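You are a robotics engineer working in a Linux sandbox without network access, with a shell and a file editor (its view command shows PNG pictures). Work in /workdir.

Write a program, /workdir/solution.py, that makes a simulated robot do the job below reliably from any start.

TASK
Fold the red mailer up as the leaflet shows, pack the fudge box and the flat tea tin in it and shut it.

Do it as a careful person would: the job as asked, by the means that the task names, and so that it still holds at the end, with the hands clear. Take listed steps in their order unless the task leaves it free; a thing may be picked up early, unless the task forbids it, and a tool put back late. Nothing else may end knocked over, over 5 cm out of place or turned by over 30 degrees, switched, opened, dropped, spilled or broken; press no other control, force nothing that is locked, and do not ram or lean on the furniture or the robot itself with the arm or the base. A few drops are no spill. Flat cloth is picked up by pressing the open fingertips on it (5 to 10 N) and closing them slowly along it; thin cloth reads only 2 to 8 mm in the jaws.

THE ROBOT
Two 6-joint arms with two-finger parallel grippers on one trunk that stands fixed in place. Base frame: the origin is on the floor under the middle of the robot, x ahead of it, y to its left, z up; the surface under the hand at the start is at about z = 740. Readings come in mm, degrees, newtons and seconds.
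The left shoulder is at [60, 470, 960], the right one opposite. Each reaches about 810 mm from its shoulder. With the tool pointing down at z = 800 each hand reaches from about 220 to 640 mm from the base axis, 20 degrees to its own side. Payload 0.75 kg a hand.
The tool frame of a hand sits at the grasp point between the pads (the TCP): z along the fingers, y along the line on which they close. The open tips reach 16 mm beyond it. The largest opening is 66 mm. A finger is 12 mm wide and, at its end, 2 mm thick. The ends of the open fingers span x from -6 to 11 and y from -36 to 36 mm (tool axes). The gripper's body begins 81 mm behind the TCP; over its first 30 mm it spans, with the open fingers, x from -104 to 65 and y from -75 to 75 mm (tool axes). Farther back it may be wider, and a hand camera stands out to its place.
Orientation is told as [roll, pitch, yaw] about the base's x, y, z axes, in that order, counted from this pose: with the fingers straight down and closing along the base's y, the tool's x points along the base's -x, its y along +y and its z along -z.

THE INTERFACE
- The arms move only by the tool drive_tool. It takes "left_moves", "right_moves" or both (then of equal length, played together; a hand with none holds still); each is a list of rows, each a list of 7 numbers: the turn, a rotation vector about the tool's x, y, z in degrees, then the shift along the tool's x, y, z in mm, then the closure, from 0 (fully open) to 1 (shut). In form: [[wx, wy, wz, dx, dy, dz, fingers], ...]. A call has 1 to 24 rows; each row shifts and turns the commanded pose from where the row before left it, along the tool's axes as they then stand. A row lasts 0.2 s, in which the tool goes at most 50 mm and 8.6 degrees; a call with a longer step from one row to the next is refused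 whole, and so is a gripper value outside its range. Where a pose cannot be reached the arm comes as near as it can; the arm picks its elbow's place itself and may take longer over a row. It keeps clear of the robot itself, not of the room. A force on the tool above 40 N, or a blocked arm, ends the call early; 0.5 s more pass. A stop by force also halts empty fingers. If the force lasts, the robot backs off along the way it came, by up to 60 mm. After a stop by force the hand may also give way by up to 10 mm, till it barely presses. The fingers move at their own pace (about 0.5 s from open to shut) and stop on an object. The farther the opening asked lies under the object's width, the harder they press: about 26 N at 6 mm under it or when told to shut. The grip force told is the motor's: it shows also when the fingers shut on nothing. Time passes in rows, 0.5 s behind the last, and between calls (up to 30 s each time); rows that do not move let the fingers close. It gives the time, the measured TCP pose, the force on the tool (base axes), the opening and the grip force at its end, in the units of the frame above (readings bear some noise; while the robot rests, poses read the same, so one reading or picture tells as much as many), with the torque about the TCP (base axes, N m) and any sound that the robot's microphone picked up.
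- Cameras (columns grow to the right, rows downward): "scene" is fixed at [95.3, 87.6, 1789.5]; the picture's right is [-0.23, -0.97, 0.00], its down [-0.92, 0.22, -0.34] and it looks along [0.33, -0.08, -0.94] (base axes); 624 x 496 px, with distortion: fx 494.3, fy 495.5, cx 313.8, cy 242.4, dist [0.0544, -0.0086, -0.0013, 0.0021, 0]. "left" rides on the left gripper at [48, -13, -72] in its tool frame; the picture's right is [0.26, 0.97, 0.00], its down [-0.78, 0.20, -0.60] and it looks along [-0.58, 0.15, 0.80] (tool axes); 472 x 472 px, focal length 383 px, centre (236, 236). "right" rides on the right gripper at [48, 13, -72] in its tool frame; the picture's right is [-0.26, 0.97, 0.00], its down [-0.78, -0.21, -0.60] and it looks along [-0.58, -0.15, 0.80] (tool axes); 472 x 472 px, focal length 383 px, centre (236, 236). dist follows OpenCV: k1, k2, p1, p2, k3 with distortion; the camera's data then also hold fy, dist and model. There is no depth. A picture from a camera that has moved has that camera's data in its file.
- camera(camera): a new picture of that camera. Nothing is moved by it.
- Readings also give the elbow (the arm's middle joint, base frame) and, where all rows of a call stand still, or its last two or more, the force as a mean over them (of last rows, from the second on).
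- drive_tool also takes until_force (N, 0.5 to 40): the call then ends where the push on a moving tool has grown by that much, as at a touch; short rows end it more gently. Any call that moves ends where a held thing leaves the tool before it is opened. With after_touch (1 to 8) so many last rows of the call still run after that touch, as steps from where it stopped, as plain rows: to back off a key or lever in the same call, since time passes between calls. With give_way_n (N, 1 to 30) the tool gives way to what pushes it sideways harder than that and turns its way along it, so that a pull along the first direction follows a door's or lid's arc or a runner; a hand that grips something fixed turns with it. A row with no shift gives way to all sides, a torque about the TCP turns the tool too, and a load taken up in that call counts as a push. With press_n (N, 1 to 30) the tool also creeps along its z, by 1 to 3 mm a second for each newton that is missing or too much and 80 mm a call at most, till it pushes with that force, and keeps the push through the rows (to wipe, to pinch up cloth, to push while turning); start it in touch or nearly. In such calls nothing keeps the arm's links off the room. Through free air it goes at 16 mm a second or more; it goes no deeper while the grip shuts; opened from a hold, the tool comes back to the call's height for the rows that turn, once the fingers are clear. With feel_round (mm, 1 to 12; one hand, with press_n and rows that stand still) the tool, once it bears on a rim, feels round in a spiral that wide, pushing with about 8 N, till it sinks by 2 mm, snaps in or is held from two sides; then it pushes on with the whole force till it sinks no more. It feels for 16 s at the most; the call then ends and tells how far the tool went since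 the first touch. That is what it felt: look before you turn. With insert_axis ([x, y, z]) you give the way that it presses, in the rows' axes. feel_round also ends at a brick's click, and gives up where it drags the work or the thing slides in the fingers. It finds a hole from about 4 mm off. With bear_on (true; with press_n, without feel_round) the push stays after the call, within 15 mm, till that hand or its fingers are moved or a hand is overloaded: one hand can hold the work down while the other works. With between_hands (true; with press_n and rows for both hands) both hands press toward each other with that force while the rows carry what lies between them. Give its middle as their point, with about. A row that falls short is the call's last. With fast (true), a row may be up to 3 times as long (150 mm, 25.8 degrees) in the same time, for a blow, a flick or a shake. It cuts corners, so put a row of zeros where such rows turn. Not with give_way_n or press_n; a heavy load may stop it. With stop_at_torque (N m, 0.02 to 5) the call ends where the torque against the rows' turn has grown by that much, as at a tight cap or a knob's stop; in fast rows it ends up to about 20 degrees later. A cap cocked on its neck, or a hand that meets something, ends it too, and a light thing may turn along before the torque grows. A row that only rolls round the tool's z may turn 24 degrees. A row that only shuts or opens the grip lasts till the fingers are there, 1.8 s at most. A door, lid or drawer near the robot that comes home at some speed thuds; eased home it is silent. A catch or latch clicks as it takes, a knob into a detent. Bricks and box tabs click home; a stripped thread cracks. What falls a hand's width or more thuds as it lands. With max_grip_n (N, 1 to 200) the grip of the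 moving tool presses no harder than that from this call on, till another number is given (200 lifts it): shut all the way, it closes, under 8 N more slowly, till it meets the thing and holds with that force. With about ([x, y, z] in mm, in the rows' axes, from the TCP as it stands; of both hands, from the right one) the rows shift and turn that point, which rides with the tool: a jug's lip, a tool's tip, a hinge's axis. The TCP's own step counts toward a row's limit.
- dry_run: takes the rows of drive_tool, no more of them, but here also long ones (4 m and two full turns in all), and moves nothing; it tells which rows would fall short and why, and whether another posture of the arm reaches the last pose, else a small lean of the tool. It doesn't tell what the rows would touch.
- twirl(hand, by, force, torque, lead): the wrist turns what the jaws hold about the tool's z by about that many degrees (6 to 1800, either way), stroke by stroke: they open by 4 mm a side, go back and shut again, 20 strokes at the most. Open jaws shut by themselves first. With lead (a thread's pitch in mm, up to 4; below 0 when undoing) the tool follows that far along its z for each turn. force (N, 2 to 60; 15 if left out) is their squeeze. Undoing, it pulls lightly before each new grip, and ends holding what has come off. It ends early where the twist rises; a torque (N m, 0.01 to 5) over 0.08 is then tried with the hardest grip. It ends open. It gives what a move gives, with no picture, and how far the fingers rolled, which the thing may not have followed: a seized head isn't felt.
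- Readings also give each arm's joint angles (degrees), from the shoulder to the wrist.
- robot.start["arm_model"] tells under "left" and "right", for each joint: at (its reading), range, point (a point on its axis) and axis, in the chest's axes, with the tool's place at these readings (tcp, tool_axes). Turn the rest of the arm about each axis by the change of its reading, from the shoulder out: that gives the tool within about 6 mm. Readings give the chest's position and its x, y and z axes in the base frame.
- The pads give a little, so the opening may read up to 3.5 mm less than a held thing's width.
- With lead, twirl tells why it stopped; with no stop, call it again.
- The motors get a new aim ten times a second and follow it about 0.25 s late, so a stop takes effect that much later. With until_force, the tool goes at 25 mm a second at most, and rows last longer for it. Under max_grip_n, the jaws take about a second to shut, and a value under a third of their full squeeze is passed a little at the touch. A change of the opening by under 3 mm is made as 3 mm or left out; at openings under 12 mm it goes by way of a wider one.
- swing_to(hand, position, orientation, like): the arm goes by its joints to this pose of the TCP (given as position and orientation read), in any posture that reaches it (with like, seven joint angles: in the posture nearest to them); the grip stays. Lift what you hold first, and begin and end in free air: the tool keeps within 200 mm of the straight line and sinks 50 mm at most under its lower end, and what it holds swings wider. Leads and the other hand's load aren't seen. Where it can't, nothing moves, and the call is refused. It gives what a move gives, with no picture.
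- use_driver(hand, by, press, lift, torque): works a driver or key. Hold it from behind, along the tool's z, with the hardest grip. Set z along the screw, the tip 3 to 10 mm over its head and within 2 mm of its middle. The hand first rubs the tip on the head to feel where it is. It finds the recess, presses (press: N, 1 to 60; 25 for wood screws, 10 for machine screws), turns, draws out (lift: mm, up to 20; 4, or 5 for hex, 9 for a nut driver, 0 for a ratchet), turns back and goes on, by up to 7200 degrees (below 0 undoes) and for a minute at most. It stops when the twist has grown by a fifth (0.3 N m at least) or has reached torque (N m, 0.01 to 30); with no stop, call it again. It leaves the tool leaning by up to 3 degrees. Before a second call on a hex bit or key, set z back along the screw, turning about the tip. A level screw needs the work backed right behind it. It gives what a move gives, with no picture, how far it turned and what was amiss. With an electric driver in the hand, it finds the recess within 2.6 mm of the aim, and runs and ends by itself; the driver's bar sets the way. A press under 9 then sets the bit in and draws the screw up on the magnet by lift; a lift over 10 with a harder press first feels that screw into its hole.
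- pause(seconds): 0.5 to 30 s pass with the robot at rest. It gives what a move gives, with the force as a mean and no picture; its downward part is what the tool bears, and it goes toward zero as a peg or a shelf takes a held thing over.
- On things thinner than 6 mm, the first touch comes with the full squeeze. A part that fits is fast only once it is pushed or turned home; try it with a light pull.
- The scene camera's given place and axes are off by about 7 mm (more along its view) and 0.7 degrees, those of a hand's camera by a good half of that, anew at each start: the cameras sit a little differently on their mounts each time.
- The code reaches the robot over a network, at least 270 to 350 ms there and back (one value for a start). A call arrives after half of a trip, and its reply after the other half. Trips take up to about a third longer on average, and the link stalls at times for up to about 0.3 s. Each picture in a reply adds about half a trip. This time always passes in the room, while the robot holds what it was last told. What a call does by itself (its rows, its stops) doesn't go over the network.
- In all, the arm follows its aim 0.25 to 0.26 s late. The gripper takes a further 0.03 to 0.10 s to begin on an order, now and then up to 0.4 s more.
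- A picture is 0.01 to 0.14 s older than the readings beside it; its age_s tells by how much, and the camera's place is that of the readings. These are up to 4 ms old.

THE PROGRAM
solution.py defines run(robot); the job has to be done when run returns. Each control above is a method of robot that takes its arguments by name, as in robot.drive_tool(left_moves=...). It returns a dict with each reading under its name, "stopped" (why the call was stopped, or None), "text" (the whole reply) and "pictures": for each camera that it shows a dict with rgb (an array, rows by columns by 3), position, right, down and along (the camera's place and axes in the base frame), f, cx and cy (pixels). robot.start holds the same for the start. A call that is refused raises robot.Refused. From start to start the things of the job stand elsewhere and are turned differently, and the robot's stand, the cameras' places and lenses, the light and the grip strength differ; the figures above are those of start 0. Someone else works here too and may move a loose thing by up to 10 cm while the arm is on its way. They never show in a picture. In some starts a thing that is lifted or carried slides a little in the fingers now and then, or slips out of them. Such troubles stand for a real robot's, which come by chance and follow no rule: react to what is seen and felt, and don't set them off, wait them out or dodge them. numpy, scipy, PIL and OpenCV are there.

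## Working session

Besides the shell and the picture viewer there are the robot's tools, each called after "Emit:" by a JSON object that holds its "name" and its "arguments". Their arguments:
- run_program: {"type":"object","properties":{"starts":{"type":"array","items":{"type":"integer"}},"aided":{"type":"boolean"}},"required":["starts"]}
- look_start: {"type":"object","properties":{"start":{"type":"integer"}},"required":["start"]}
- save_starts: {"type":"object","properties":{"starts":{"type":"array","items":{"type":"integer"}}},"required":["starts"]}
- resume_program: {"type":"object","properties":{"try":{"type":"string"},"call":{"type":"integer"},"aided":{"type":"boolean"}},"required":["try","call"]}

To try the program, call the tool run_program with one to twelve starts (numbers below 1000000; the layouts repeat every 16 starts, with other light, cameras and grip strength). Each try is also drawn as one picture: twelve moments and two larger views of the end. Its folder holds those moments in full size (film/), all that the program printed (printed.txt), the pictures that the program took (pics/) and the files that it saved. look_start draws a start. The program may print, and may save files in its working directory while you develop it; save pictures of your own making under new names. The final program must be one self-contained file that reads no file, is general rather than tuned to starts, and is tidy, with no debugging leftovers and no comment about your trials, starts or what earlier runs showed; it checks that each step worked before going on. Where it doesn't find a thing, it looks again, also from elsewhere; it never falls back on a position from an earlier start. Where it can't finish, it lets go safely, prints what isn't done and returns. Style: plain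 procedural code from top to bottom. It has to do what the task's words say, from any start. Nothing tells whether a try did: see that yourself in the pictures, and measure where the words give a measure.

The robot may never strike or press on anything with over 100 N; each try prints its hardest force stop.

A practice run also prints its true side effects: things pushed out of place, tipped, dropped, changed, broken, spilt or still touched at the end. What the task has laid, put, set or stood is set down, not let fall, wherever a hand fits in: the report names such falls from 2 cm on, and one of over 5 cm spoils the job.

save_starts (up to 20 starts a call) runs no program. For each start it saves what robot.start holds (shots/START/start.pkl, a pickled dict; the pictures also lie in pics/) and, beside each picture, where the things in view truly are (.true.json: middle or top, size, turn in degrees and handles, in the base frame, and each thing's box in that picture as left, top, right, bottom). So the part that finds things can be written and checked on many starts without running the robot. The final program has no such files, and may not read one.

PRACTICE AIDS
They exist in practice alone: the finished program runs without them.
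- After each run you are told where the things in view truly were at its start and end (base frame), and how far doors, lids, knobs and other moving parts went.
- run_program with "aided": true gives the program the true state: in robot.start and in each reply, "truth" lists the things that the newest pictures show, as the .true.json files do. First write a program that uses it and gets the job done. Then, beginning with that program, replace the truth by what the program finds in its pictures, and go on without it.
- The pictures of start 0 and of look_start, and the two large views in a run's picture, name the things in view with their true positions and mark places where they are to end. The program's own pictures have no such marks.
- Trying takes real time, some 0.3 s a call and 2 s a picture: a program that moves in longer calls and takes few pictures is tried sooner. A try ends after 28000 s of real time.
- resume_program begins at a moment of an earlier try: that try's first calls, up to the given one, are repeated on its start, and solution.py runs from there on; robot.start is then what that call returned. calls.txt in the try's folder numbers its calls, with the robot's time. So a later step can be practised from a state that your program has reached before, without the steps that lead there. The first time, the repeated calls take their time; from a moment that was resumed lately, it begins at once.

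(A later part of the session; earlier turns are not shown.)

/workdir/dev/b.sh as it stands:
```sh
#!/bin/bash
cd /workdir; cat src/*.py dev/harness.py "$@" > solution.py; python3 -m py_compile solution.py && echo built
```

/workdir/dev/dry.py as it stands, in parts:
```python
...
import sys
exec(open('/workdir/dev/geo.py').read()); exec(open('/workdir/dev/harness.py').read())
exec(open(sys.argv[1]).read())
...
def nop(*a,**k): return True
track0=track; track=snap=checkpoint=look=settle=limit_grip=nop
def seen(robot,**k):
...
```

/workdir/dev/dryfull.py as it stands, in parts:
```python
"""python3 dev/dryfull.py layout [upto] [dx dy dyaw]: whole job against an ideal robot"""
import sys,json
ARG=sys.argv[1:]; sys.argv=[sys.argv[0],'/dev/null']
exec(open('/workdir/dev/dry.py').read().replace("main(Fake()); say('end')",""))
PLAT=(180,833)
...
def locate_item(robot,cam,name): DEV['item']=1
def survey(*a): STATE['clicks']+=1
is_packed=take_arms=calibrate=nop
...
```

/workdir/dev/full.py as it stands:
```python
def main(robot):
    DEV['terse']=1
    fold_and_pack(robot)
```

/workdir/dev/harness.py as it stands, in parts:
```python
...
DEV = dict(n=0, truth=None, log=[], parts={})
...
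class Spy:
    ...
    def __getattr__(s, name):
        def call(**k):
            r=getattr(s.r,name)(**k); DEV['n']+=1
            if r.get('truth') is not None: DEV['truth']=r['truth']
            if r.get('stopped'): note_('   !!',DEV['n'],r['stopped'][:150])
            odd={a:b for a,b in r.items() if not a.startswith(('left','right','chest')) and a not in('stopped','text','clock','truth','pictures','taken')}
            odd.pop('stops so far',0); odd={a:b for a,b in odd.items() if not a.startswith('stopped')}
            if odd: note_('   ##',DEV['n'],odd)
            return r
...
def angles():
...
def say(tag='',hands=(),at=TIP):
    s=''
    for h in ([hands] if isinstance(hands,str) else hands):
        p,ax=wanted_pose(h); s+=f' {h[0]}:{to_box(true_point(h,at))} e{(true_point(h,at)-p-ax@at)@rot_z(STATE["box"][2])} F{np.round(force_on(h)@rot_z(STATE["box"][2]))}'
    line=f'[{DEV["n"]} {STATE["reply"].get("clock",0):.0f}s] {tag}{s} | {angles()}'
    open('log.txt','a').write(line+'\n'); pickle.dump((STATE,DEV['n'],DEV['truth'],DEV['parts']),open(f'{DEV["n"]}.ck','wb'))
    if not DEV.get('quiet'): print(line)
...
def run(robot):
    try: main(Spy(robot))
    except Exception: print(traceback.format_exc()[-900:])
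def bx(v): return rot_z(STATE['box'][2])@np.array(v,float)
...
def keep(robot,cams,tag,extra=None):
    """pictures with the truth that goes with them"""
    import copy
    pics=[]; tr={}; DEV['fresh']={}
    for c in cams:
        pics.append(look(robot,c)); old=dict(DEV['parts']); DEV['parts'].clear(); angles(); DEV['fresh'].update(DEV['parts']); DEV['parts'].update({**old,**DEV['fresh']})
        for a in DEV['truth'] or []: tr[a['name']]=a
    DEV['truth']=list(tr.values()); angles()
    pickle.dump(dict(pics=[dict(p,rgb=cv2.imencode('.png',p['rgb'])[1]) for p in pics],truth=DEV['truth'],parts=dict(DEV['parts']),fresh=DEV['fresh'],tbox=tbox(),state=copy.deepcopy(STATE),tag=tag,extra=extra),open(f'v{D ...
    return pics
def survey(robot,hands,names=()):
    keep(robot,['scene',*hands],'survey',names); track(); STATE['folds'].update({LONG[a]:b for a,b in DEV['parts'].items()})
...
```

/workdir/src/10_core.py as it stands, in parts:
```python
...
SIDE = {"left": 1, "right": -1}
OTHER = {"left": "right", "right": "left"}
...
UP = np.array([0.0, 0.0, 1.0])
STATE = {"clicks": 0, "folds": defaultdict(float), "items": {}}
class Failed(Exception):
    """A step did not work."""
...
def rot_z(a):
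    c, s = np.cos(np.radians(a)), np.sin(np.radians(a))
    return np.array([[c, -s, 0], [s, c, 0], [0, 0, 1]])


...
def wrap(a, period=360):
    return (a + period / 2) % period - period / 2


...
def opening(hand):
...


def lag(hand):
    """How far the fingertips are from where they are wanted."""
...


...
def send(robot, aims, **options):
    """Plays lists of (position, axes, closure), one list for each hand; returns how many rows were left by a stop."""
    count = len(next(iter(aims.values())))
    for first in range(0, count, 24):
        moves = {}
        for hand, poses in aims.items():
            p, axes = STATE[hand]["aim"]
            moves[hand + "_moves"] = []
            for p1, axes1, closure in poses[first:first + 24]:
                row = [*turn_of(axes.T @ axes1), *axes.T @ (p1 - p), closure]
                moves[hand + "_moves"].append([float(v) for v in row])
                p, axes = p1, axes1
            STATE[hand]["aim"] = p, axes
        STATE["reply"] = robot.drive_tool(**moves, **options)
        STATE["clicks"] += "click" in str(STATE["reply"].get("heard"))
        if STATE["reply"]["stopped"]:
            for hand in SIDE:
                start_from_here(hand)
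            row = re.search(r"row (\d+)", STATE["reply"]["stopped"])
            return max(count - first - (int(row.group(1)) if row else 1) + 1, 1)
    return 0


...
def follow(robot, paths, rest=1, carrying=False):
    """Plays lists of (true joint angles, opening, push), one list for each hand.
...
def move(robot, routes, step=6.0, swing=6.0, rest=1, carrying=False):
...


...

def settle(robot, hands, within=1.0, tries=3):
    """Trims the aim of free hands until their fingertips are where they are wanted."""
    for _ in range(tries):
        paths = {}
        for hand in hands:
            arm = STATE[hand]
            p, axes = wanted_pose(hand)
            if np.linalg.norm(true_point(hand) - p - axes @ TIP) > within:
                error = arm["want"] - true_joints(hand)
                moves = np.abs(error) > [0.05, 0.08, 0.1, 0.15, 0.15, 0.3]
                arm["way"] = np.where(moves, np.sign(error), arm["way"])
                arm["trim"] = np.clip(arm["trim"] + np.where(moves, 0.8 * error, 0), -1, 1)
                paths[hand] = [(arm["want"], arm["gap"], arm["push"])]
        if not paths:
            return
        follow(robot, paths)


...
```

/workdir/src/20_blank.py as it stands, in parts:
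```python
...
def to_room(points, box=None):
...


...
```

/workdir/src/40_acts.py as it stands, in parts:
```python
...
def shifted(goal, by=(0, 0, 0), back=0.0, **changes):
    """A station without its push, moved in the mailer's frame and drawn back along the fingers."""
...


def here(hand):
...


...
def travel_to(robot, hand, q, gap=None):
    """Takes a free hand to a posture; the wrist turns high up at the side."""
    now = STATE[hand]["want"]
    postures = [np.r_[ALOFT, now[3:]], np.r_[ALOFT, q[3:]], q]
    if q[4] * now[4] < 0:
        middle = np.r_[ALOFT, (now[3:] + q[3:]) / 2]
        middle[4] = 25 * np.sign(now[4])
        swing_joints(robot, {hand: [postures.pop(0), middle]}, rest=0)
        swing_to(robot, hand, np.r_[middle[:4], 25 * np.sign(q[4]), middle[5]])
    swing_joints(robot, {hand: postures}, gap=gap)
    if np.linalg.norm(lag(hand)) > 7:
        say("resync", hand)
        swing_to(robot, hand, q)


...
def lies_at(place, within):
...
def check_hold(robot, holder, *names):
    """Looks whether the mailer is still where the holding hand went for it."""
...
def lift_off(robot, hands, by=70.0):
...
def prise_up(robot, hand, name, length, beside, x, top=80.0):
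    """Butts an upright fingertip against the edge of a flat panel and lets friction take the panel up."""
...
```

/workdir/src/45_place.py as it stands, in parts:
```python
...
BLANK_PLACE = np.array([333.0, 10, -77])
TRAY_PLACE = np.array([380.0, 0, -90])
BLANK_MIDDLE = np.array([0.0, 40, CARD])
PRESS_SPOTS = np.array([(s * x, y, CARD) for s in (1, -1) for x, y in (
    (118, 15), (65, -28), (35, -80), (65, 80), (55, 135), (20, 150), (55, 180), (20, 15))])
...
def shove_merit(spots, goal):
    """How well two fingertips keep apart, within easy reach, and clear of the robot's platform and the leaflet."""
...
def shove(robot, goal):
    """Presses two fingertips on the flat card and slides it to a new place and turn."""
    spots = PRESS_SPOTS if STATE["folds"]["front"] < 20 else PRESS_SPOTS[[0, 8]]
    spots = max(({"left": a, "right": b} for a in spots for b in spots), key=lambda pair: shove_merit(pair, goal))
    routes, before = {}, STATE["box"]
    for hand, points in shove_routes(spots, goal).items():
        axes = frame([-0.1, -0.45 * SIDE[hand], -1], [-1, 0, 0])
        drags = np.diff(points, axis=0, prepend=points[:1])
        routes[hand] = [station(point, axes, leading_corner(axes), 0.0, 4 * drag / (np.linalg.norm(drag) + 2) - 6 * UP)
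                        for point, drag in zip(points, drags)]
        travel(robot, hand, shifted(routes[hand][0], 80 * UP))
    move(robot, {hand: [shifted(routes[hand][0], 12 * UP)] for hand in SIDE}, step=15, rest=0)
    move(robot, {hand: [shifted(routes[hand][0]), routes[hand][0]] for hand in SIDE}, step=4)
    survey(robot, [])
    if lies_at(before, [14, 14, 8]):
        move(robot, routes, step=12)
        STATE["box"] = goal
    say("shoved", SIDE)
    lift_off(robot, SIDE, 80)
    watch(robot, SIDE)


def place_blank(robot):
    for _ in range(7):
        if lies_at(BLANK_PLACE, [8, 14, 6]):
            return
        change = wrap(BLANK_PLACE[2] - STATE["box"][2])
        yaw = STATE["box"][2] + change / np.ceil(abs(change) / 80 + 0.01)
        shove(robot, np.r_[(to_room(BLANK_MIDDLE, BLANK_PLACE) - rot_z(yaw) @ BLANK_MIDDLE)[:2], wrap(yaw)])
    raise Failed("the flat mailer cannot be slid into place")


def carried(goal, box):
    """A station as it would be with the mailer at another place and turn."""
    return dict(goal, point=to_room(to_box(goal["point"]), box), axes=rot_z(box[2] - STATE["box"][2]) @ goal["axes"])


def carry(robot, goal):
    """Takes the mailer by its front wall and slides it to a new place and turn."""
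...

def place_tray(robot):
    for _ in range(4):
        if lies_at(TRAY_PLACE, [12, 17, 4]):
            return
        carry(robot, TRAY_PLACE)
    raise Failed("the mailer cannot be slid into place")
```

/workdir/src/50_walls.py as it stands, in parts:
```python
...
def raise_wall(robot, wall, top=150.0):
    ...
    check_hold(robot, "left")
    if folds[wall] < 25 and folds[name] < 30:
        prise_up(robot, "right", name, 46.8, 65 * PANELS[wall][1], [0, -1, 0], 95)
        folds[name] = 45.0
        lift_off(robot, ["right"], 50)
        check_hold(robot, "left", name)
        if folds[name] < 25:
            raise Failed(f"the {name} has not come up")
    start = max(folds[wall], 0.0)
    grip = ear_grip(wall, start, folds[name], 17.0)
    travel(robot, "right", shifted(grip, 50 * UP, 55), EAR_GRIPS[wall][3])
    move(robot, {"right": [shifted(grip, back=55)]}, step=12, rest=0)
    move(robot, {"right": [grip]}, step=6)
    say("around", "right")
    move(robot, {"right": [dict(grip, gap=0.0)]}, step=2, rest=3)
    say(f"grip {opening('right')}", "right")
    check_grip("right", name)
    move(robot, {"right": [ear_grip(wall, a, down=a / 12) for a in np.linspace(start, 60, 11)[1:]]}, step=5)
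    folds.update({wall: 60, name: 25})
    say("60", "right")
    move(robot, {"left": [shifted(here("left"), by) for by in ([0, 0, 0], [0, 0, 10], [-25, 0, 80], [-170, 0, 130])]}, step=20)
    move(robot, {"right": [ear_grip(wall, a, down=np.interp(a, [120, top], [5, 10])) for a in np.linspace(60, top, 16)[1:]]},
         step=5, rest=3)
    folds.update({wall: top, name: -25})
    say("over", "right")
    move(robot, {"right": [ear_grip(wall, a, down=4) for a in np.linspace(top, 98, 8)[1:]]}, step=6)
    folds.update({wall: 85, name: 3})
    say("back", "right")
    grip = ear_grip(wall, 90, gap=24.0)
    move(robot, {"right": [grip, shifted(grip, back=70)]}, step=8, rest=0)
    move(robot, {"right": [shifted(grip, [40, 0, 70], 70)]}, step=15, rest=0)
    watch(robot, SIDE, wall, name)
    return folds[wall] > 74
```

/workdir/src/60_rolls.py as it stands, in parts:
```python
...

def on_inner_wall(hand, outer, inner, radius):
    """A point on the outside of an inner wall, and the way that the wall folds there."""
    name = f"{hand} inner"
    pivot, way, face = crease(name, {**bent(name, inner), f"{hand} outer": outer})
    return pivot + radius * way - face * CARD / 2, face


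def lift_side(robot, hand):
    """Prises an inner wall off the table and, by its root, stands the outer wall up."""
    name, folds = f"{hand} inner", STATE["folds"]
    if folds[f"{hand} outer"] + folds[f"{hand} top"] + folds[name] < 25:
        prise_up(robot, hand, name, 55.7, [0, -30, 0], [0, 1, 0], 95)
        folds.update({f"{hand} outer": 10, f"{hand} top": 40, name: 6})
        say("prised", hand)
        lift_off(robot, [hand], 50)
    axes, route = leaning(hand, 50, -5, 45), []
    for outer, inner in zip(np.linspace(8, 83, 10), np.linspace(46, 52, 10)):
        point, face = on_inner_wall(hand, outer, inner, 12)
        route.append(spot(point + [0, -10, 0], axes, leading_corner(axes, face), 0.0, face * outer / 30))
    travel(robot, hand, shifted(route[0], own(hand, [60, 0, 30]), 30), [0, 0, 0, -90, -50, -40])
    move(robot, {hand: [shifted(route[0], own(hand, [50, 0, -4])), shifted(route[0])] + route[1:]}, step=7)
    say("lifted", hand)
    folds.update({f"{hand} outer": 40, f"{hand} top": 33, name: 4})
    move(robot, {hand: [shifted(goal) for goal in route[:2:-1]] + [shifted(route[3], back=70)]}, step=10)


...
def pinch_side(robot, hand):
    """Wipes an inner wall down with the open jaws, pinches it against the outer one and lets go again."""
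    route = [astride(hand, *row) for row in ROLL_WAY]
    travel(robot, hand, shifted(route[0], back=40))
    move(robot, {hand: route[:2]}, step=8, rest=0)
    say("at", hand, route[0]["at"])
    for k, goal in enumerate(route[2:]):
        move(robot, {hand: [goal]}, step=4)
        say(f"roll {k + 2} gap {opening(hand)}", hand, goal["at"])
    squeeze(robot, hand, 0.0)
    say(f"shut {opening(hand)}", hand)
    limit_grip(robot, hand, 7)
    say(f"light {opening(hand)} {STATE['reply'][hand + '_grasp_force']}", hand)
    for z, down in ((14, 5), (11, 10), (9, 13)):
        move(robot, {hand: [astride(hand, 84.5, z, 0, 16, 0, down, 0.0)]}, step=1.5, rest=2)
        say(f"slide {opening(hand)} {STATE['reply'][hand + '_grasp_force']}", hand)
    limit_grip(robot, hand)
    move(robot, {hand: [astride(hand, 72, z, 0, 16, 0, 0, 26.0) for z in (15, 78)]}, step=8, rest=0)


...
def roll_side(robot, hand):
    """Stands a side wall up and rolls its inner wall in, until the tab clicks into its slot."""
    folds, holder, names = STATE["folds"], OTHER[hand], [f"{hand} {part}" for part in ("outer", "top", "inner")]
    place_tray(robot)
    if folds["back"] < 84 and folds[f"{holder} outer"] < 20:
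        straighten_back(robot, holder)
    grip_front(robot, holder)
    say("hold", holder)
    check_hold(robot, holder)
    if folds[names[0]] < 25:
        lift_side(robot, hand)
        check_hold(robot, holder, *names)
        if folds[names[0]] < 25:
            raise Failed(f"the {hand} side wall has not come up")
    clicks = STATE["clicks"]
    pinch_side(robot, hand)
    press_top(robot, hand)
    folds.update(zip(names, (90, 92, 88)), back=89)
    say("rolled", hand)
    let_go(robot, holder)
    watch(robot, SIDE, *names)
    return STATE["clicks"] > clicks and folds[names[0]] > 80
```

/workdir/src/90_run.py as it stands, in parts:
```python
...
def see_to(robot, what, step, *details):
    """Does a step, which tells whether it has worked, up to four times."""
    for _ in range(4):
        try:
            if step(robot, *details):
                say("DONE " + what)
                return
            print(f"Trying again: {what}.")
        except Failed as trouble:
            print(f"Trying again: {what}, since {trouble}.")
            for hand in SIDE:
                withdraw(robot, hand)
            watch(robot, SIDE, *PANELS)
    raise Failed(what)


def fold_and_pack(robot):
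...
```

```bash
cd /workdir; for s in 0 6 14; do echo == $s; grep -E "^\[" runs/050_start$s/printed.txt | awk '/DONE folding the left ears/{f=1} f' | head -16 | cut -c1-200; done; grep -E "edge|top r|free|prised|lifted" runs/02[5-9]_start13/printed.txt runs/03*_start13/printed.txt | cut -c1-200 | head -20
```

```text
== 0
[274 775s] DONE folding the left ears in |  box 375 -5 741 yaw -91 tilt 0
[277 790s] straight l:[-88.3  15.2  28.6] e[-2.1 -0.8 -1.1] F[ 3. -0. 18.] | B=93 F=75 box 377 -2 741 yaw -89 tilt 0
[288 821s] hold l:[-42.5 -51.3  39.3] e[-0.5  0.2 -2.2] F[-2. -0. 17.] | B=72 F=90 box 376 -3 742 yaw -91 tilt 0
[293 831s] edge r:[208.7 -31.1   1.6] e[ 0.  -1.1  1.6] F[13. -7. 10.] | B=72 F=90 box 377 -3 742 yaw -91 tilt 0
[294 837s] top r:[150.  -33.8  54.2] e[ 6.3 -3.8 -9.3] F[ 2. -2.  1.] | B=72 F=90 Rin=15 box 377 -3 742 yaw -90 tilt 0
[295 839s] prised r:[120.4 -30.3  84.1] e[ 1.  -0.3  1.7] F[-2.  0. -2.] | B=72 F=90 Rin=15 box 377 -3 742 yaw -90 tilt 0
[301 863s] lifted r:[ 85.6 -11.5  69.4] e[ 2.3 -1.9 -5.4] F[ 3. -2.  2.] | B=71 F=91 Rin=20 Rtop=6 box 383 10 742 yaw -87 tilt 0
[310 889s] at r:[136.8 -24.3  54.4] e[ 0.8 -0.3  1.4] F[ 4. -1.  3.] | B=71 F=90 Rout=22 Rtop=13 box 383 7 741 yaw -88 tilt 0
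[311 891s] roll 2 gap 17.0 r:[114.  -24.2  66. ] e[ 0.5 -0.2  0. ] F[ 3. -2.  2.] | B=71 F=90 Rout=43 Rtop=12 box 383 7 741 yaw -88 tilt 0
[312 893s] roll 3 gap 17.0 r:[ 97.7 -24.5  71.6] e[ 0.7 -0.5  1.1] F[ 3. -2.  2.] | B=71 F=90 Rout=59 Rtop=11 box 383 7 741 yaw -88 tilt 0
[313 895s] roll 4 gap 16.7 r:[ 81.8 -24.2  75.4] e[-2.2 -0.2  4.4] F[ 4. -3.  8.] | B=71 F=90 Rout=73 Rtop=12 box 383 7 741 yaw -88 tilt 0
[314 897s] roll 5 gap 16.0 r:[ 72.7 -24.3  74.8] e[-4.8 -0.3  8.3] F[ 4. -4. 14.] | B=72 F=90 Rbe=104 Rin=98 Rout=81 Rtop=14 box 383 7 741 yaw -88 tilt 0
[315 898s] roll 6 gap 15.3 r:[ 66.6 -24.2  73.9] e[-7.9 -0.2 13.9] F[-0. -2. 19.] | B=74 F=90 Rbe=120 Rin=97 Rtop=14 box 383 7 741 yaw -88 tilt 0
[316 900s] roll 7 gap 15.0 r:[ 64.2 -24.2  73.6] e[-10.3  -0.2  19.6] F[-2. -1. 22.] | B=76 F=90 Rbe=127 Rtop=14 box 383 7 741 yaw -88 tilt 0
[317 901s] roll 8 gap 15.0 r:[ 62.2 -24.3  72.3] e[-12.3  -1.8  25.3] F[  2. -10.  28.] | B=76 F=90 Rbe=130 Rtop=17 box 383 7 741 yaw -88 tilt 0
[318 903s] roll 9 gap 22.4 r:[ 50.  -20.4  68.9] e[-19.   -2.8  35.9] F[  3. -13.  31.] | B=77 F=89 Rbe=134 Rfe=98 Rtop=26 box 383 7 741 yaw -88 tilt 0
== 6
[197 579s] DONE folding the left ears in | Rbe=75 box 375 -3 741 yaw -91 tilt 0
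[200 595s] straight l:[-88.6  16.3  27.9] e[-2.4  0.3 -1.8] F[ 3.  3. 18.] | B=93 F=75 Rbe=75 box 379 -3 742 yaw -90 tilt 1
[211 626s] hold l:[-42.1 -51.   39.3] e[-0.1  0.5 -2.2] F[-1.  0. 16.] | B=71 F=89 Rbe=75 box 379 -4 742 yaw -91 tilt 0
[216 637s] edge r:[206.1 -30.7   0.1] e[-2.6 -0.7  0.1] F[11. -4.  4.] | B=71 F=89 Rbe=75 box 379 -4 742 yaw -91 tilt 0
[217 642s] top r:[149.5 -32.8  55.1] e[ 8.7 -2.8 -8.6] F[ 5. -3.  2.] | B=71 F=90 Rbe=75 Rin=17 Rout=11 Rtop=58 box 380 -4 741 yaw -91 tilt 0
[218 644s] prised r:[119.5 -30.5  80. ] e[ 2.9 -0.5 -2.6] F[ 1. -0. -4.] | B=71 F=90 Rbe=75 Rin=13 Rout=26 Rtop=51 box 380 -4 742 yaw -91 tilt 0
[224 668s] lifted r:[ 85.1 -10.1  72.5] e[ 1.8 -0.5 -2.4] F[ 3. -2.  2.] | B=69 F=89 Rin=9 Rtop=38 box 380 -4 742 yaw -91 tilt 0
[233 695s] at r:[135.8 -25.1  53. ] e[-0.2 -1.1 -0. ] F[ 2. -2.  1.] | B=69 F=89 Rbe=75 Rin=7 Rout=51 Rtop=31 box 380 -4 742 yaw -91 tilt 0
[234 697s] roll 2 gap 17.8 r:[114.1 -25.3  65. ] e[ 0.6 -1.3 -1. ] F[ 3. -2.  0.] | B=68 F=89 Rbe=78 Rin=7 Rout=64 Rtop=30 box 380 -4 742 yaw -91 tilt 0
[235 699s] roll 3 gap 17.8 r:[ 97.5 -24.7  70.7] e[ 0.5 -0.7  0.2] F[ 2. -3.  1.] | B=68 F=89 Rin=7 Rout=78 Rtop=30 box 380 -4 742 yaw -91 tilt 0
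[236 701s] roll 4 gap 17.8 r:[ 84.1 -24.6  71.2] e[ 0.1 -0.6  0.2] F[ 3. -2.  1.] | B=68 F=89 Rin=7 Rtop=30 box 380 -4 742 yaw -91 tilt 0
[237 703s] roll 5 gap 18.0 r:[ 76.7 -24.6  66.2] e[-0.8 -0.6 -0.3] F[ 4. -1.  7.] | B=68 F=89 Rin=10 Rtop=56 box 380 -4 741 yaw -91 tilt 0
[238 704s] roll 6 gap 17.8 r:[ 74.  -24.6  63.3] e[-0.5 -0.6  3.3] F[11. -5. 15.] | B=68 F=89 Rbe=99 Rfe=110 Rin=20 Rtop=67 box 380 -4 741 yaw -91 tilt 0
[239 706s] roll 7 gap 18.7 r:[ 73.5 -24.5  61.1] e[-1.  -0.5  7.1] F[ 5. -2. 19.] | B=68 F=89 Rbe=102 Rfe=114 Rin=28 Rtop=72 box 380 -4 741 yaw -91 tilt 0
[240 707s] roll 8 gap 18.2 r:[ 71.2 -23.   60.6] e[-3.3 -0.5 13.6] F[ 9. -7. 23.] | B=68 F=89 Rbe=102 Rfe=116 Rin=33 Rtop=71 box 380 -3 741 yaw -91 tilt 0
[241 709s] roll 9 gap 22.1 r:[ 66.2 -19.1  36.5] e[-2.8 -1.5  3.5] F[ 3. -2.  7.] | B=67 F=89 Rtop=58 box 380 -3 741 yaw -91 tilt 0
== 14
[223 644s] DONE folding the left ears in | Lbe=77 Rbe=78 box 375 4 741 yaw -91 tilt 0
[227 661s] straight l:[-88.1  19.8  32.2] e[-1.9  3.8  2.6] F[ 5.  6. 19.] | B=93 F=75 Rbe=78 box 382 5 743 yaw -88 tilt 1
[238 692s] hold l:[-43.8 -52.3  38.4] e[-1.8 -0.8 -3.1] F[ 0.  0. 16.] | B=72 F=90 Lbe=77 Rbe=78 box 381 5 742 yaw -88 tilt 0
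[243 702s] edge r:[207.5 -31.2   0.9] e[-1.2 -1.2  0.9] F[13. -6.  8.] | B=72 F=90 Lbe=77 Rbe=78 box 382 5 742 yaw -88 tilt 0
[244 708s] top r:[149.6 -33.7  54.8] e[ 7.5 -3.7 -9. ] F[ 6. -3.  1.] | B=72 F=90 Lbe=77 Rbe=78 Rin=67 Rout=11 Rtop=16 box 382 5 742 yaw -88 tilt 0
[245 710s] prised r:[120.3 -31.   79.8] e[ 2.5 -1.  -2.9] F[ 1. -1. -3.] | B=72 F=90 Lbe=77 Rbe=78 Rin=58 Rout=24 Rtop=13 box 382 5 742 yaw -88 tilt 0
[251 734s] lifted r:[ 84.7 -11.2  72.5] e[ 1.4 -1.6 -2.4] F[ 3. -1.  2.] | B=71 F=90 Lbe=77 Rin=37 Rtop=7 box 382 5 742 yaw -88 tilt 0
[260 760s] at r:[135.9 -25.4  52.4] e[-0.1 -1.4 -0.6] F[ 3. -2.  1.] | B=71 F=90 Lbe=77 Rbe=78 Rin=34 Rout=53 Rtop=5 box 382 5 742 yaw -88 tilt 0
[261 762s] roll 2 gap 17.0 r:[114.4 -24.7  65. ] e[ 0.9 -0.7 -1. ] F[ 3. -3.  2.] | B=70 F=90 Lbe=77 Rbe=80 Rin=33 Rout=68 Rtop=5 box 382 5 742 yaw -88 tilt 0
[262 764s] roll 3 gap 17.0 r:[ 98.6 -24.7  69.9] e[ 1.6 -0.7 -0.6] F[ 4. -3.  1.] | B=70 F=90 Lbe=77 Rin=33 Rout=81 Rtop=5 box 382 5 742 yaw -88 tilt 0
[263 766s] roll 4 gap 16.5 r:[ 84.8 -24.2  70.4] e[ 0.8 -0.2 -0.6] F[ 7. -3.  2.] | B=70 F=90 Lbe=77 Rin=37 Rtop=10 box 382 5 741 yaw -88 tilt 0
[264 768s] roll 5 gap 17.0 r:[ 78.3 -24.1  66.1] e[ 0.8 -0.1 -0.4] F[ 6. -2.  7.] | B=70 F=90 Lbe=77 Rfe=100 Rin=50 Rtop=39 box 382 5 741 yaw -88 tilt 0
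[265 769s] roll 6 gap 17.8 r:[ 73.4 -25.8  59.9] e[-1.1 -1.8 -0.1] F[ 3. -1.  8.] | B=70 F=90 Lbe=77 Rin=59 Rtop=61 box 382 5 741 yaw -88 tilt 0
[266 771s] roll 7 gap 18.6 r:[ 72.9 -25.3  57.1] e[-1.6 -1.3  3.1] F[-1. -0. 14.] | B=69 F=90 Lbe=77 Rin=67 Rtop=61 box 382 5 741 yaw -88 tilt 0
[267 772s] roll 8 gap 19.2 r:[ 72.4 -24.5  51.6] e[-2.1 -2.   4.6] F[ 2. -2. 14.] | B=69 F=89 Lbe=77 Rtop=58 box 382 5 741 yaw -88 tilt 0
[268 774s] roll 9 gap 23.5 r:[ 67.2 -20.9  35. ] e[-1.8 -3.3  2. ] F[ 3. -5.  6.] | B=69 F=90 Lbe=77 Rin=102 Rtop=51 box 382 5 741 yaw -88 tilt 0
runs/025_start13/printed.txt:[160] edge r:[206.9 -24.5   1.1] e[-1.8 -0.5  1.1] F[12. -6. 10.] | B=77 F=80 Lbe=85 Lfe=87 Rbe=86 Rfe=81 box 379 -6 741 yaw -90 tilt 0
runs/025_start13/printed.txt:[161] top r:[152.3 -26.7  52.2] e[ 7.3 -2.7 -9.9] F[ 4. -2.  1.] | B=77 F=80 Lbe=85 Lfe=87 Rbe=86 Rfe=81 Rin=15 Rout=8 Rtop=62 box 379 -6 741 yaw -90 tilt 0
runs/025_start13/printed.txt:[162] prised r:[123.8 -24.6  79.5] e[ 3.  -0.4 -1.4] F[ 2.  0. -2.] | B=77 F=80 Lbe=85 Lfe=87 Rbe=86 Rfe=81 Rin=10 Rout=24 Rtop=53 box 379 -6 741 yaw -90 tilt 0
runs/027_start13/printed.txt:[160] edge r:[207.2 -25.6   1.1] e[-1.5 -1.6  1.1] F[12. -7.  9.] | B=77 F=80 Lbe=85 Lfe=87 Rbe=86 Rfe=81 box 379 -6 741 yaw -90 tilt 0
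runs/027_start13/printed.txt:[161] top r:[149.3 -27.   55.1] e[ 7.4 -3.  -8.6] F[ 4. -1.  1.] | B=77 F=80 Lbe=85 Lfe=87 Rbe=86 Rfe=81 Rin=14 Rout=8 Rtop=65 box 379 -6 741 yaw -90 tilt 0
runs/027_start13/printed.txt:[162] prised r:[119.9 -24.5  81.5] e[ 2.3 -0.6 -1.1] F[ 2. -0. -2.] | B=77 F=80 Lbe=85 Lfe=87 Rbe=86 Rfe=81 Rin=10 Rout=25 Rtop=57 box 379 -6 741 yaw -90 tilt 0
runs/027_start13/printed.txt:[179] free l:[-88.4 -13.4  99.3] e[-1.3 -2.2 -2.3] F[ 4.  1. -2.] | B=85 F=80 Lbe=85 Lfe=87 Rin=4 Rout=40 Rtop=32 box 383 -5 741 yaw -88 tilt 0
runs/030_start13/printed.txt:[216] free l:[-61.8 -48.5 137.6] e[ 4.   3.6 20.4] F[ 3.  2. -1.] | B=88 F=89 Lbe=85 Rfe=89 Rin=85 Rtop=94 box 380 -11 741 yaw -90 tilt 0
runs/030_start13/printed.txt:[229] edge l:[-188.6  -25.4   16.8] e[20.1  4.6 16.8] F[-3. -2.  0.] | B=89 F=90 Lbe=85 Lfe=87 Rfe=89 Rin=85 Rout=90 Rtop=94 box 380 -9 742 yaw -90 tilt 0
runs/030_start13/printed.txt:[231] prised l:[-107.4  -25.7  102.8] e[ 7.1  4.3 20. ] F[ 0. -0. -2.] | B=89 F=90 Lbe=85 Lfe=87 Rfe=89 Rin=85 Rout=90 Rtop=94 box 380 -9 742 yaw -90 tilt 0
runs/031_start13/printed.txt:[216] free l:[-68.7 -52.4 111. ] e[-3.3  0.5 -4.2] F[ 3.  2. -2.] | B=88 F=89 Lbe=85 Rin=85 Rout=90 Rtop=94 box 378 -9 741 yaw -91 tilt 0
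runs/031_start13/printed.txt:[228] edge l:[-207.2  -31.8    0.4] e[ 1.5 -1.8  0.4] F[-13.  -8.  12.] | B=89 F=90 Lbe=85 Lfe=87 Rbe=89 Rin=85 Rout=90 Rtop=94 box 376 -9 742 yaw -90 tilt 0
runs/031_start13/printed.txt:[230] prised l:[-120.1  -32.2   78. ] e[-2.7 -0.1 -4.9] F[-0. -0. -3.] | B=89 F=90 Lbe=85 Lfe=87 Lin=68 Lout=18 Ltop=13 Rbe=89 Rin=85 Rout=90 Rtop=94 box 377 -9 742 yaw -9
runs/039_start13/printed.txt:[218] edge l:[-207.1  -29.1    0.3] e[1.6 0.9 0.3] F[-14.  -8.  12.] | B=84 F=89 Lbe=88 Lfe=86 Rbe=88 Rfe=89 Rin=76 Rout=83 Rtop=53 box 380 -6 741 yaw -90 tilt 0
runs/039_start13/printed.txt:[220] prised l:[-119.9  -29.4   80.5] e[-2.8  1.3 -2.4] F[-0.  1. -2.] | F=89 Lbe=88 Lfe=86 Lin=12 Lout=22 Ltop=58 Rbe=88 Rfe=89 Rin=76 Rout=83 Rtop=53 box 381 -6 742 yaw 
runs/039_start13/printed.txt:[226] lifted l:[-84.8 -11.   72.7] e[-1.5 -1.3 -2.2] F[-2. -1.  2.] | F=89 Lbe=88 Lfe=89 Lin=8 Lout=83 Ltop=44 Rbe=88 Rfe=89 Rin=76 Rout=83 Rtop=53 box 381 -6 742 yaw -90 
```

```bash
cd /workdir; for s in 0 6 14; do echo == $s; grep -E "shoved|carried|DONE mov" runs/050_start$s/printed.txt | cut -c1-200; done; python3 - <<'EOF'
import pickle,glob,numpy as np
np.set_printoptions(precision=0,suppress=True)
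for s in (0,6,14):
  print(s)
  for f in sorted(glob.glob(f'/workdir/runs/050_start{s}/v*.set'))[:20]:
    d=pickle.load(open(f,'rb'))
    if d['tag']=='survey' and len(d['pics'])==3 and d['tbox'] is not None: print('  ',f[-8:],d['state']['box'],d['tbox'])
EOF
```

```text
== 0
[38 81s] DONE moving the fudge box aside |  box 405 -6 741 yaw 131 tilt 0
[51 121s] DONE moving the flat tea tin aside |  box 405 -6 741 yaw 131 tilt 0
[68 168s] shoved l:[ 40.7 -83.1   3.8] e[ 3.3 -3.3  0.1] F[-3. -1.  6.] r:[-18.5 149.2   5. ] e[0.3 1.3 1.3] F[ 7.  2. 10.] |  box 388 62 742 yaw -172 tilt 0
[84 214s] shoved l:[-64.8 -32.9   4.1] e[-2.  -3.9  0.3] F[-2.  6.  3.] r:[ 55.5 177.7   4.9] e[0.4 0.1 1.1] F[ 6. -3. 10.] |  box 352 50 741 yaw -135 tilt 0
[100 257s] shoved l:[-120.7   10.7    4.2] e[-3.5 -2.   0.4] F[2. 5. 5.] r:[116.6  12.7   4.8] e[ 0.3 -0.5  1.1] F[ 1. -7. 11.] |  box 339 11 741 yaw -87 tilt 0
[116 300s] shoved l:[-119.9   10.2    4.1] e[-2.7 -2.5  0.3] F[1. 4. 3.] r:[115.7  11.7   4.8] e[-0.6 -1.6  1. ] F[ 0. -7. 12.] |  box 335 6 741 yaw -79 tilt 0
[169 454s] shoved l:[-120.3   11.     4.1] e[-3.1 -1.7  0.3] F[1. 4. 3.] r:[116.3  13.1   4.5] e[-0.  -0.2  0.8] F[ 2. -9. 15.] | F=78 Rfe=3 box 335 5 741 yaw -79 tilt 0
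[221 610s] carried r:[ 32.1 -59.6 110.1] e[ 0.1  0.9 -1.4] F[ 0. -0. -1.] | B=73 F=78 Rfe=3 box 375 -7 741 yaw -91 tilt 0
[340 967s] carried r:[ 35.4 -50.8 109.2] e[ 3.4  1.4 -3.3] F[-0. -1. -2.] | B=71 F=78 Rin=55 Rout=51 Rtop=13 box 384 -7 741 yaw -91 tilt 0
== 6
[39 91s] DONE moving the fudge box aside |  box 243 26 741 yaw -56 tilt 0
[39 91s] DONE moving the flat tea tin aside |  box 243 26 741 yaw -56 tilt 0
[54 138s] shoved l:[-55.8 134.    2.9] e[-1.6  1.3 -0.9] F[-6. -3.  7.] r:[118.6  11.    3.4] e[ 2.3 -2.3 -0.4] F[-0.  7.  6.] |  box 328 8 741 yaw -74 tilt 0
[142 408s] carried r:[ 33.4 -60.1 109.2] e[ 1.4  0.5 -2.3] F[ 1.  1. -3.] | B=72 F=78 Rfe=3 box 375 -3 741 yaw -91 tilt 0
[313 899s] carried r:[ 33.4 -49.3 109. ] e[ 1.4  1.9 -3.5] F[ 0.  1. -2.] | B=65 F=78 Rin=72 Rout=51 Rtop=38 box 386 -3 741 yaw -91 tilt 0
[361 1034s] carried r:[ 33.9 -54.4 108.2] e[ 1.9 -2.1 -4.3] F[-0.  1. -2.] | B=70 F=78 Rin=70 Rout=51 Rtop=39 box 380 -6 741 yaw -91 tilt 0
== 14
[39 87s] DONE moving the fudge box aside |  box 375 67 741 yaw -101 tilt 0
[52 126s] DONE moving the flat tea tin aside |  box 375 67 741 yaw -101 tilt 0
[65 164s] shoved l:[-120.    9.    4.] e[-2.8 -3.7  0.2] F[2. 4. 2.] r:[117.2  13.2   3.9] e[ 0.9 -0.1  0.1] F[ 1. -6. 10.] |  box 339 21 741 yaw -81 tilt 0
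[117 318s] shoved l:[-120.5    8.7    4. ] e[-3.3 -4.   0.2] F[2. 6. 2.] r:[118.4  12.2   3.9] e[ 2.2 -1.1  0.1] F[ 1. -6. 10.] | F=77 Rfe=4 box 337 12 741 yaw -80 tilt 0
[169 476s] carried r:[ 33.8 -60.  108.9] e[ 1.8  0.8 -2.5] F[ 1.  1. -3.] | B=72 F=78 Rbe=2 Rfe=4 box 375 1 741 yaw -91 tilt 0
[376 1058s] carried r:[ 32.7 -54.3 107.4] e[ 0.7 -2.1 -5.1] F[ 2. -1. -1.] | B=72 F=78 Lbe=77 Rbe=98 Rin=68 Rout=52 Rtop=39 box 384 -1 741 yaw -91 tilt 0
0
   v059.set [406.   0. 132.] [405.  -6. 131.]
   v076.set [ 354.   55. -153.] [ 388.   62. -172.]
   v092.set [ 339.   41. -124.] [ 352.   50. -135.]
   v108.set [333.  10. -77.] [338.  11. -87.]
   v124.set [333.  10. -77.] [334.   6. -79.]
   v161.set [336.  13. -78.] [344.   3. -84.]
   v177.set [333.  10. -77.] [335.   5. -79.]
6
   v046.set [244.  28. -56.] [243.  26. -56.]
   v062.set [333.  10. -77.] [328.   8. -74.]
   v098.set [329.   9. -74.] [336.   4. -80.]
   v137.set [337.   6. -80.] [319.  -0. -76.]
   v147.set [380.   0. -90.] [375.  -3. -91.]
   v173.set [377.  -1. -91.] [375.  -3. -91.]
   v197.set [377.  -1. -91.] [375.  -3. -91.]
   v207.set [376.  -1. -91.] [379.  -3. -90.]
   v261.set [382.  -2. -91.] [379.  -6. -93.]
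14
   v057.set [ 376.   66. -101.] [ 375.   67. -101.]
   v073.set [333.  10. -77.] [339.  20. -81.]
   v109.set [340.  19. -81.] [351.  15. -87.]
   v125.set [333.  10. -77.] [336.  12. -79.]
   v164.set [337.  12. -79.] [323.   7. -75.]
   v174.set [380.   0. -90.] [375.   1. -91.]
   v199.set [376.  -0. -91.] [374.   2. -91.]
   v223.set [376.   3. -91.] [375.   4. -91.]
```

```bash
cd /workdir; cat > /tmp/p2.py <<'EOF'
def sub(f,a,b,n=1):
    s=open(f).read(); assert s.count(a)>=1,(f,a); open(f,'w').write(s.replace(a,b))
sub('src/10_core.py','''def settle(robot''','''def dwell(robot, seconds):
    """A crease that is held bent for a while springs back less."""
    STATE["reply"] = robot.pause(seconds=seconds)


def settle(robot''')
sub('src/40_acts.py','np.linalg.norm(lag(hand)) > 7','np.linalg.norm(lag(hand)) > 12')
sub('src/50_walls.py','''         step=5, rest=3)
    folds.update({wall: top''','''         step=5, rest=3)
    dwell(robot, 12)
    folds.update({wall: top''')
sub('src/50_walls.py','return folds[wall] > 74','return folds[wall] > 81')
sub('src/50_walls.py','np.linspace(start, 60, 11)','np.linspace(start, middle, 11)')
sub('src/50_walls.py','np.linspace(60, top, 16)','np.linspace(middle, top, 16)')
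sub('src/50_walls.py','''    start = max(folds[wall], 0.0)
''','''    start, middle = max(folds[wall], 0.0), max(folds[wall], 60.0)
''')
sub('src/45_place.py','''    spots = PRESS_SPOTS if STATE["folds"]["front"] < 20 else PRESS_SPOTS[[0, 8]]
    spots = max(({"left": a, "right": b} for a in spots for b in spots), key=lambda pair: shove_merit(pair, goal))''','''    spots = max(({"left": a, "right": b} for a in PRESS_SPOTS for b in PRESS_SPOTS), key=lambda pair: shove_merit(pair, goal))''')
sub('src/45_place.py','4 * drag / (np.linalg.norm(drag) + 2) - 6 * UP','5 * drag / (np.linalg.norm(drag) + 2) - 8 * UP')
s=open('src/45_place.py').read()
a=s.index('def place_blank'); b=s.index('def carried'); s=s[:a]+s[b:]
a=s.index('def place_tray')
s=s[:a]+'''def bring_to(robot, place, within):
    for _ in range(8):
        if lies_at(place, within):
            return
        change = wrap(place[2] - STATE["box"][2])
        yaw = STATE["box"][2] + change / np.ceil(abs(change) / 80 + 0.01)
        if STATE["folds"]["front"] > 50:
            carry(robot, place)
        else:
            shove(robot, np.r_[(to_room(BLANK_MIDDLE, place) - rot_z(yaw) @ BLANK_MIDDLE)[:2], wrap(yaw)])
    raise Failed("the mailer cannot be slid into place")


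def place_tray(robot):
    bring_to(robot, TRAY_PLACE, [12, 17, 4])
'''
open('src/45_place.py','w').write(s)
sub('src/50_walls.py','place_blank(robot)','bring_to(robot, BLANK_PLACE, [8, 14, 6])')
sub('src/60_rolls.py','''    if folds[f"{hand} outer"] + folds[f"{hand} top"] + folds[name] < 25:
        prise_up(robot, hand, name, 55.7, [0, -30, 0], [0, 1, 0], 95)
        folds.update({f"{hand} outer": 10, f"{hand} top": 40, name: 6})
        say("prised", hand)
        lift_off(robot, [hand], 50)
''','''    for tries in range(4):
        if sum(folds[part] for part in side_parts(hand)) > 28:
            break
        if tries == 3:
            raise Failed(f"the {name} wall does not come up")
        prise_up(robot, hand, name, 55.7, [0, -30, 0], [0, 1, 0], 95)
        folds.update(zip(side_parts(hand), (5, 20, 20)))
        say("prised", hand)
        lift_off(robot, [hand], 50)
        check_hold(robot, OTHER[hand], *side_parts(hand))
        say("seen")
''')
sub('src/60_rolls.py','''def on_inner_wall''','''def side_parts(hand):
    return [f"{hand} {part}" for part in ("outer", "top", "inner")]


def on_inner_wall''')
sub('src/60_rolls.py','''[f"{hand} {part}" for part in ("outer", "top", "inner")]
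    place_tray''','''side_parts(hand)
    place_tray''')
sub('src/60_rolls.py','''        say(f"roll {k + 2} gap {opening(hand)}", hand, goal["at"])
''','''        say(f"roll {k + 2} gap {opening(hand)}", hand, goal["at"])
        if lag(hand)[2] > 18:
            move(robot, {hand: [shifted(here(hand)), shifted(route[4], 25 * UP, gap=30.0)]}, rest=0)
            raise Failed(f"the {hand} inner wall does not go down")
''')
sub('src/90_run.py','''            print(f"Trying again: {what}.")''','''            print(f"Trying again: {what}.")
            say("AGAIN " + what)''')
sub('src/90_run.py','''            for hand in SIDE:
                withdraw''','''            say(f"AGAIN {trouble}")
            for hand in SIDE:
                withdraw''')
sub('src/90_run.py','for _ in range(4):','for _ in range(DEV.get("tries", 4)):')
# truth: the scene picture last hides fewest walls
sub('dev/harness.py','''    DEV['truth']=list(tr.values()); angles()
''','''    if tag=='survey' and len(cams)>1:
        for _ in range(1):
            h=cams[-1]; follow(robot,{h:[(STATE[h]['want'],STATE[h]['gap'],STATE[h]['push'])]},rest=0)
            for a in DEV['truth'] or []: tr.setdefault(a['name'],a)
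            old=dict(DEV['parts']); DEV['parts'].clear(); angles(); DEV['fresh'].update(DEV['parts']); DEV['parts'].update({**old,**DEV['fresh']})
    DEV['truth']=list(tr.values()); angles()
''')
EOF
python3 /tmp/p2.py; python3 - <<'EOF'
import pickle,glob
for f in ['v141','v161','v168','v216']:
    d=pickle.load(open(f'/workdir/runs/050_start0/{f}.set','rb')); print(f,[p['name'] for p in d['pics']],[a['name'].replace('red mailer','') for a in d['truth']])
for n in (150,151,157,161,205,206,216,219):
    d=pickle.load(open(f'/workdir/runs/050_start0/{n}.ck','rb')); print(n,[a['name'].replace('red mailer','') for a in d[2]])
EOF
```

```text
v141 ['scene', 'right'] ['', 'fudge box', ' inside', 'flat tea tin', ' front wall', ' left outer wall', ' back wall', ' left front ear', ' left back ear', ' left wall top', ' right outer wall', ' left inner wall', ' right front ear', ' right back ear', ' lid', ' left lid wing']
v161 ['scene', 'left', 'right'] ['', 'fudge box', ' inside', 'flat tea tin', ' left inner wall', ' right inner wall', ' left wall top', ' right wall top', ' right front ear', ' left front ear', ' left outer wall', ' left back ear', ' right outer wall', ' left lid wing', ' right back ear', ' right lid wing']
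v168 ['scene'] ['', 'fudge box', ' inside', 'flat tea tin', ' right outer wall', ' left outer wall', ' left wall top', ' right wall top', ' left inner wall', ' right inner wall', ' right back ear', ' left back ear', ' right front ear', ' left front ear', ' back wall', ' front wall']
v216 ['scene', 'left', 'right'] ['', 'fudge box', ' inside', 'flat tea tin', ' left lid wing', ' tuck flap', ' right lid wing', ' right inner wall', ' left back ear', ' right front ear', ' right wall top', ' left inner wall', ' lid', ' left wall top', ' right back ear', ' right outer wall']
150 ['', 'fudge box', ' inside', 'flat tea tin', ' right front ear', ' right outer wall', ' right wall top', ' right inner wall', ' right back ear', ' front wall', ' back wall', ' left inner wall', ' left front ear', ' left wall top', ' left outer wall', ' right lid wing']
151 ['', 'fudge box', ' inside', 'flat tea tin', ' right front ear', ' right outer wall', ' right wall top', ' right inner wall', ' front wall', ' right back ear', ' left inner wall', ' left front ear', ' left wall top', ' left outer wall', ' back wall', ' left back ear']
157 ['', 'fudge box', ' inside', 'flat tea tin', ' left inner wall', ' right inner wall', ' left wall top', ' right wall top', ' right front ear', ' left front ear', ' left outer wall', ' left back ear', ' right outer wall', ' left lid wing', ' right back ear', ' right lid wing']
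161 ['', 'fudge box', ' inside', 'flat tea tin', ' left inner wall', ' right inner wall', ' left wall top', ' right wall top', ' right front ear', ' left front ear', ' left outer wall', ' left back ear', ' right outer wall', ' left lid wing', ' right back ear', ' right lid wing']
205 ['', 'fudge box', ' inside', 'flat tea tin', ' right back ear', ' right outer wall', ' right lid wing', ' right wall top', ' right front ear', ' right inner wall', ' back wall', ' lid', ' front wall', ' left lid wing', ' left inner wall', ' left wall top']
206 ['', 'fudge box', ' inside', 'flat tea tin', ' right back ear', ' right lid wing', ' right outer wall', ' right wall top', ' right inner wall', ' right front ear', ' back wall', ' left lid wing', ' lid', ' left inner wall', ' front wall', ' left wall top']
216 ['', 'fudge box', ' inside', 'flat tea tin', ' left lid wing', ' tuck flap', ' right lid wing', ' right inner wall', ' left back ear', ' right front ear', ' right wall top', ' left inner wall', ' lid', ' left wall top', ' right back ear', ' right outer wall']
219 ['', 'fudge box', ' inside', 'flat tea tin', ' front wall', ' right front ear', ' right outer wall', ' back wall', ' right wall top', ' right back ear', ' left front ear', ' lid', ' right lid wing', ' right inner wall', ' left outer wall', ' left back ear']
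```

```bash
cd /workdir; cat > /tmp/p3.py <<'EOF'
s=open('dev/harness.py').read()
a=s.index("    if tag=='survey' and len(cams)>1:"); b=s.index("    DEV['truth']=list(tr.values()); angles()")
s=s[:a]+s[b:]
s=s.replace("if r.get('truth') is not None: DEV['truth']=r['truth']","if r.get('truth') is not None: DEV['truth']=r['truth']; angles()")
s=s.replace("    DEV['terse']=1\n","")
s=s.replace("except Exception: print(traceback.format_exc()[-900:])","except Failed as e: print('FAILED',e)\n    except Exception: print(traceback.format_exc()[-900:])")
open('dev/harness.py','w').write(s)
open('dev/full.py','w').write('''def main(robot):
    DEV['quiet']=1; DEV['tries']=2
    fold_and_pack(robot)
''')
s=open('dev/dry.py').read()
s=s.replace("look=settle=limit_grip=nop","look=settle=limit_grip=dwell=nop")
open('dev/dry.py','w').write(s)
s=open('dev/dryfull.py').read()
s=s.replace("def survey(*a): STATE['clicks']+=1","def survey(*a): STATE['clicks']+=1")
open('dev/dryfull.py','w').write(s)
EOF
python3 /tmp/p3.py; python3 dev/dryfull.py 2 2>&1 | cut -c1-220 | tail -40; dev/b.sh dev/full.py
```

```text
layout 2 [398. -40. -17.] {'fudge box': array([325., 394.,  12.]), 'flat tea tin': array([ 418., -250.,   36.])}
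DONE moving the fudge box aside 
DONE moving the flat tea tin aside 
  shove [333.  10. -77.] [-55. 135.] [ 65. -28.] 64
60           r.f~right front ear:-7
DONE standing the front wall up 
60           r.f~right back ear:-7
DONE standing the back wall up 
back 158.0   r.f~right front ear:-10
DONE folding the right ears in r.f~right back ear:-10
back 158.0   l.f~left front ear:-9
DONE folding the left ears in l.f~left back ear:-10
lifted       r.f~right inner:-9
at           r.f~right inner:-11
roll 3 gap 17.5 r.f~right inner:-9
slide 2.0 0.1 r.rail~right inner:0
slide 2.0 0.1 r.rail~right inner:-2
above        r.rail~right inner:0
DONE rolling the right side wall i 
lifted       l.f~left inner:-9
at           l.f~left inner:-11
roll 3 gap 17.5 l.f~left inner:-9
slide 2.0 0.1 l.rail~left inner:0
slide 2.0 0.1 l.rail~left inner:-2
above        l.rail~left inner:0
DONE rolling the left side wall in 
down         l.rail~lid:-1
open         l.rail~lid:-1
DONE packing the fudge box l.rail~lid:-1
DONE packing the flat tea tin 
wing         r.f~right wing:-7
pinch 11.0   r.f~right wing:-7
DONE folding the lid's right flaps r.f~right wing:-6
wing         l.f~left wing:-7
pinch 11.0   l.f~left wing:-7
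DONE folding the lid's left flaps 
DONE shutting the lid 
built
```

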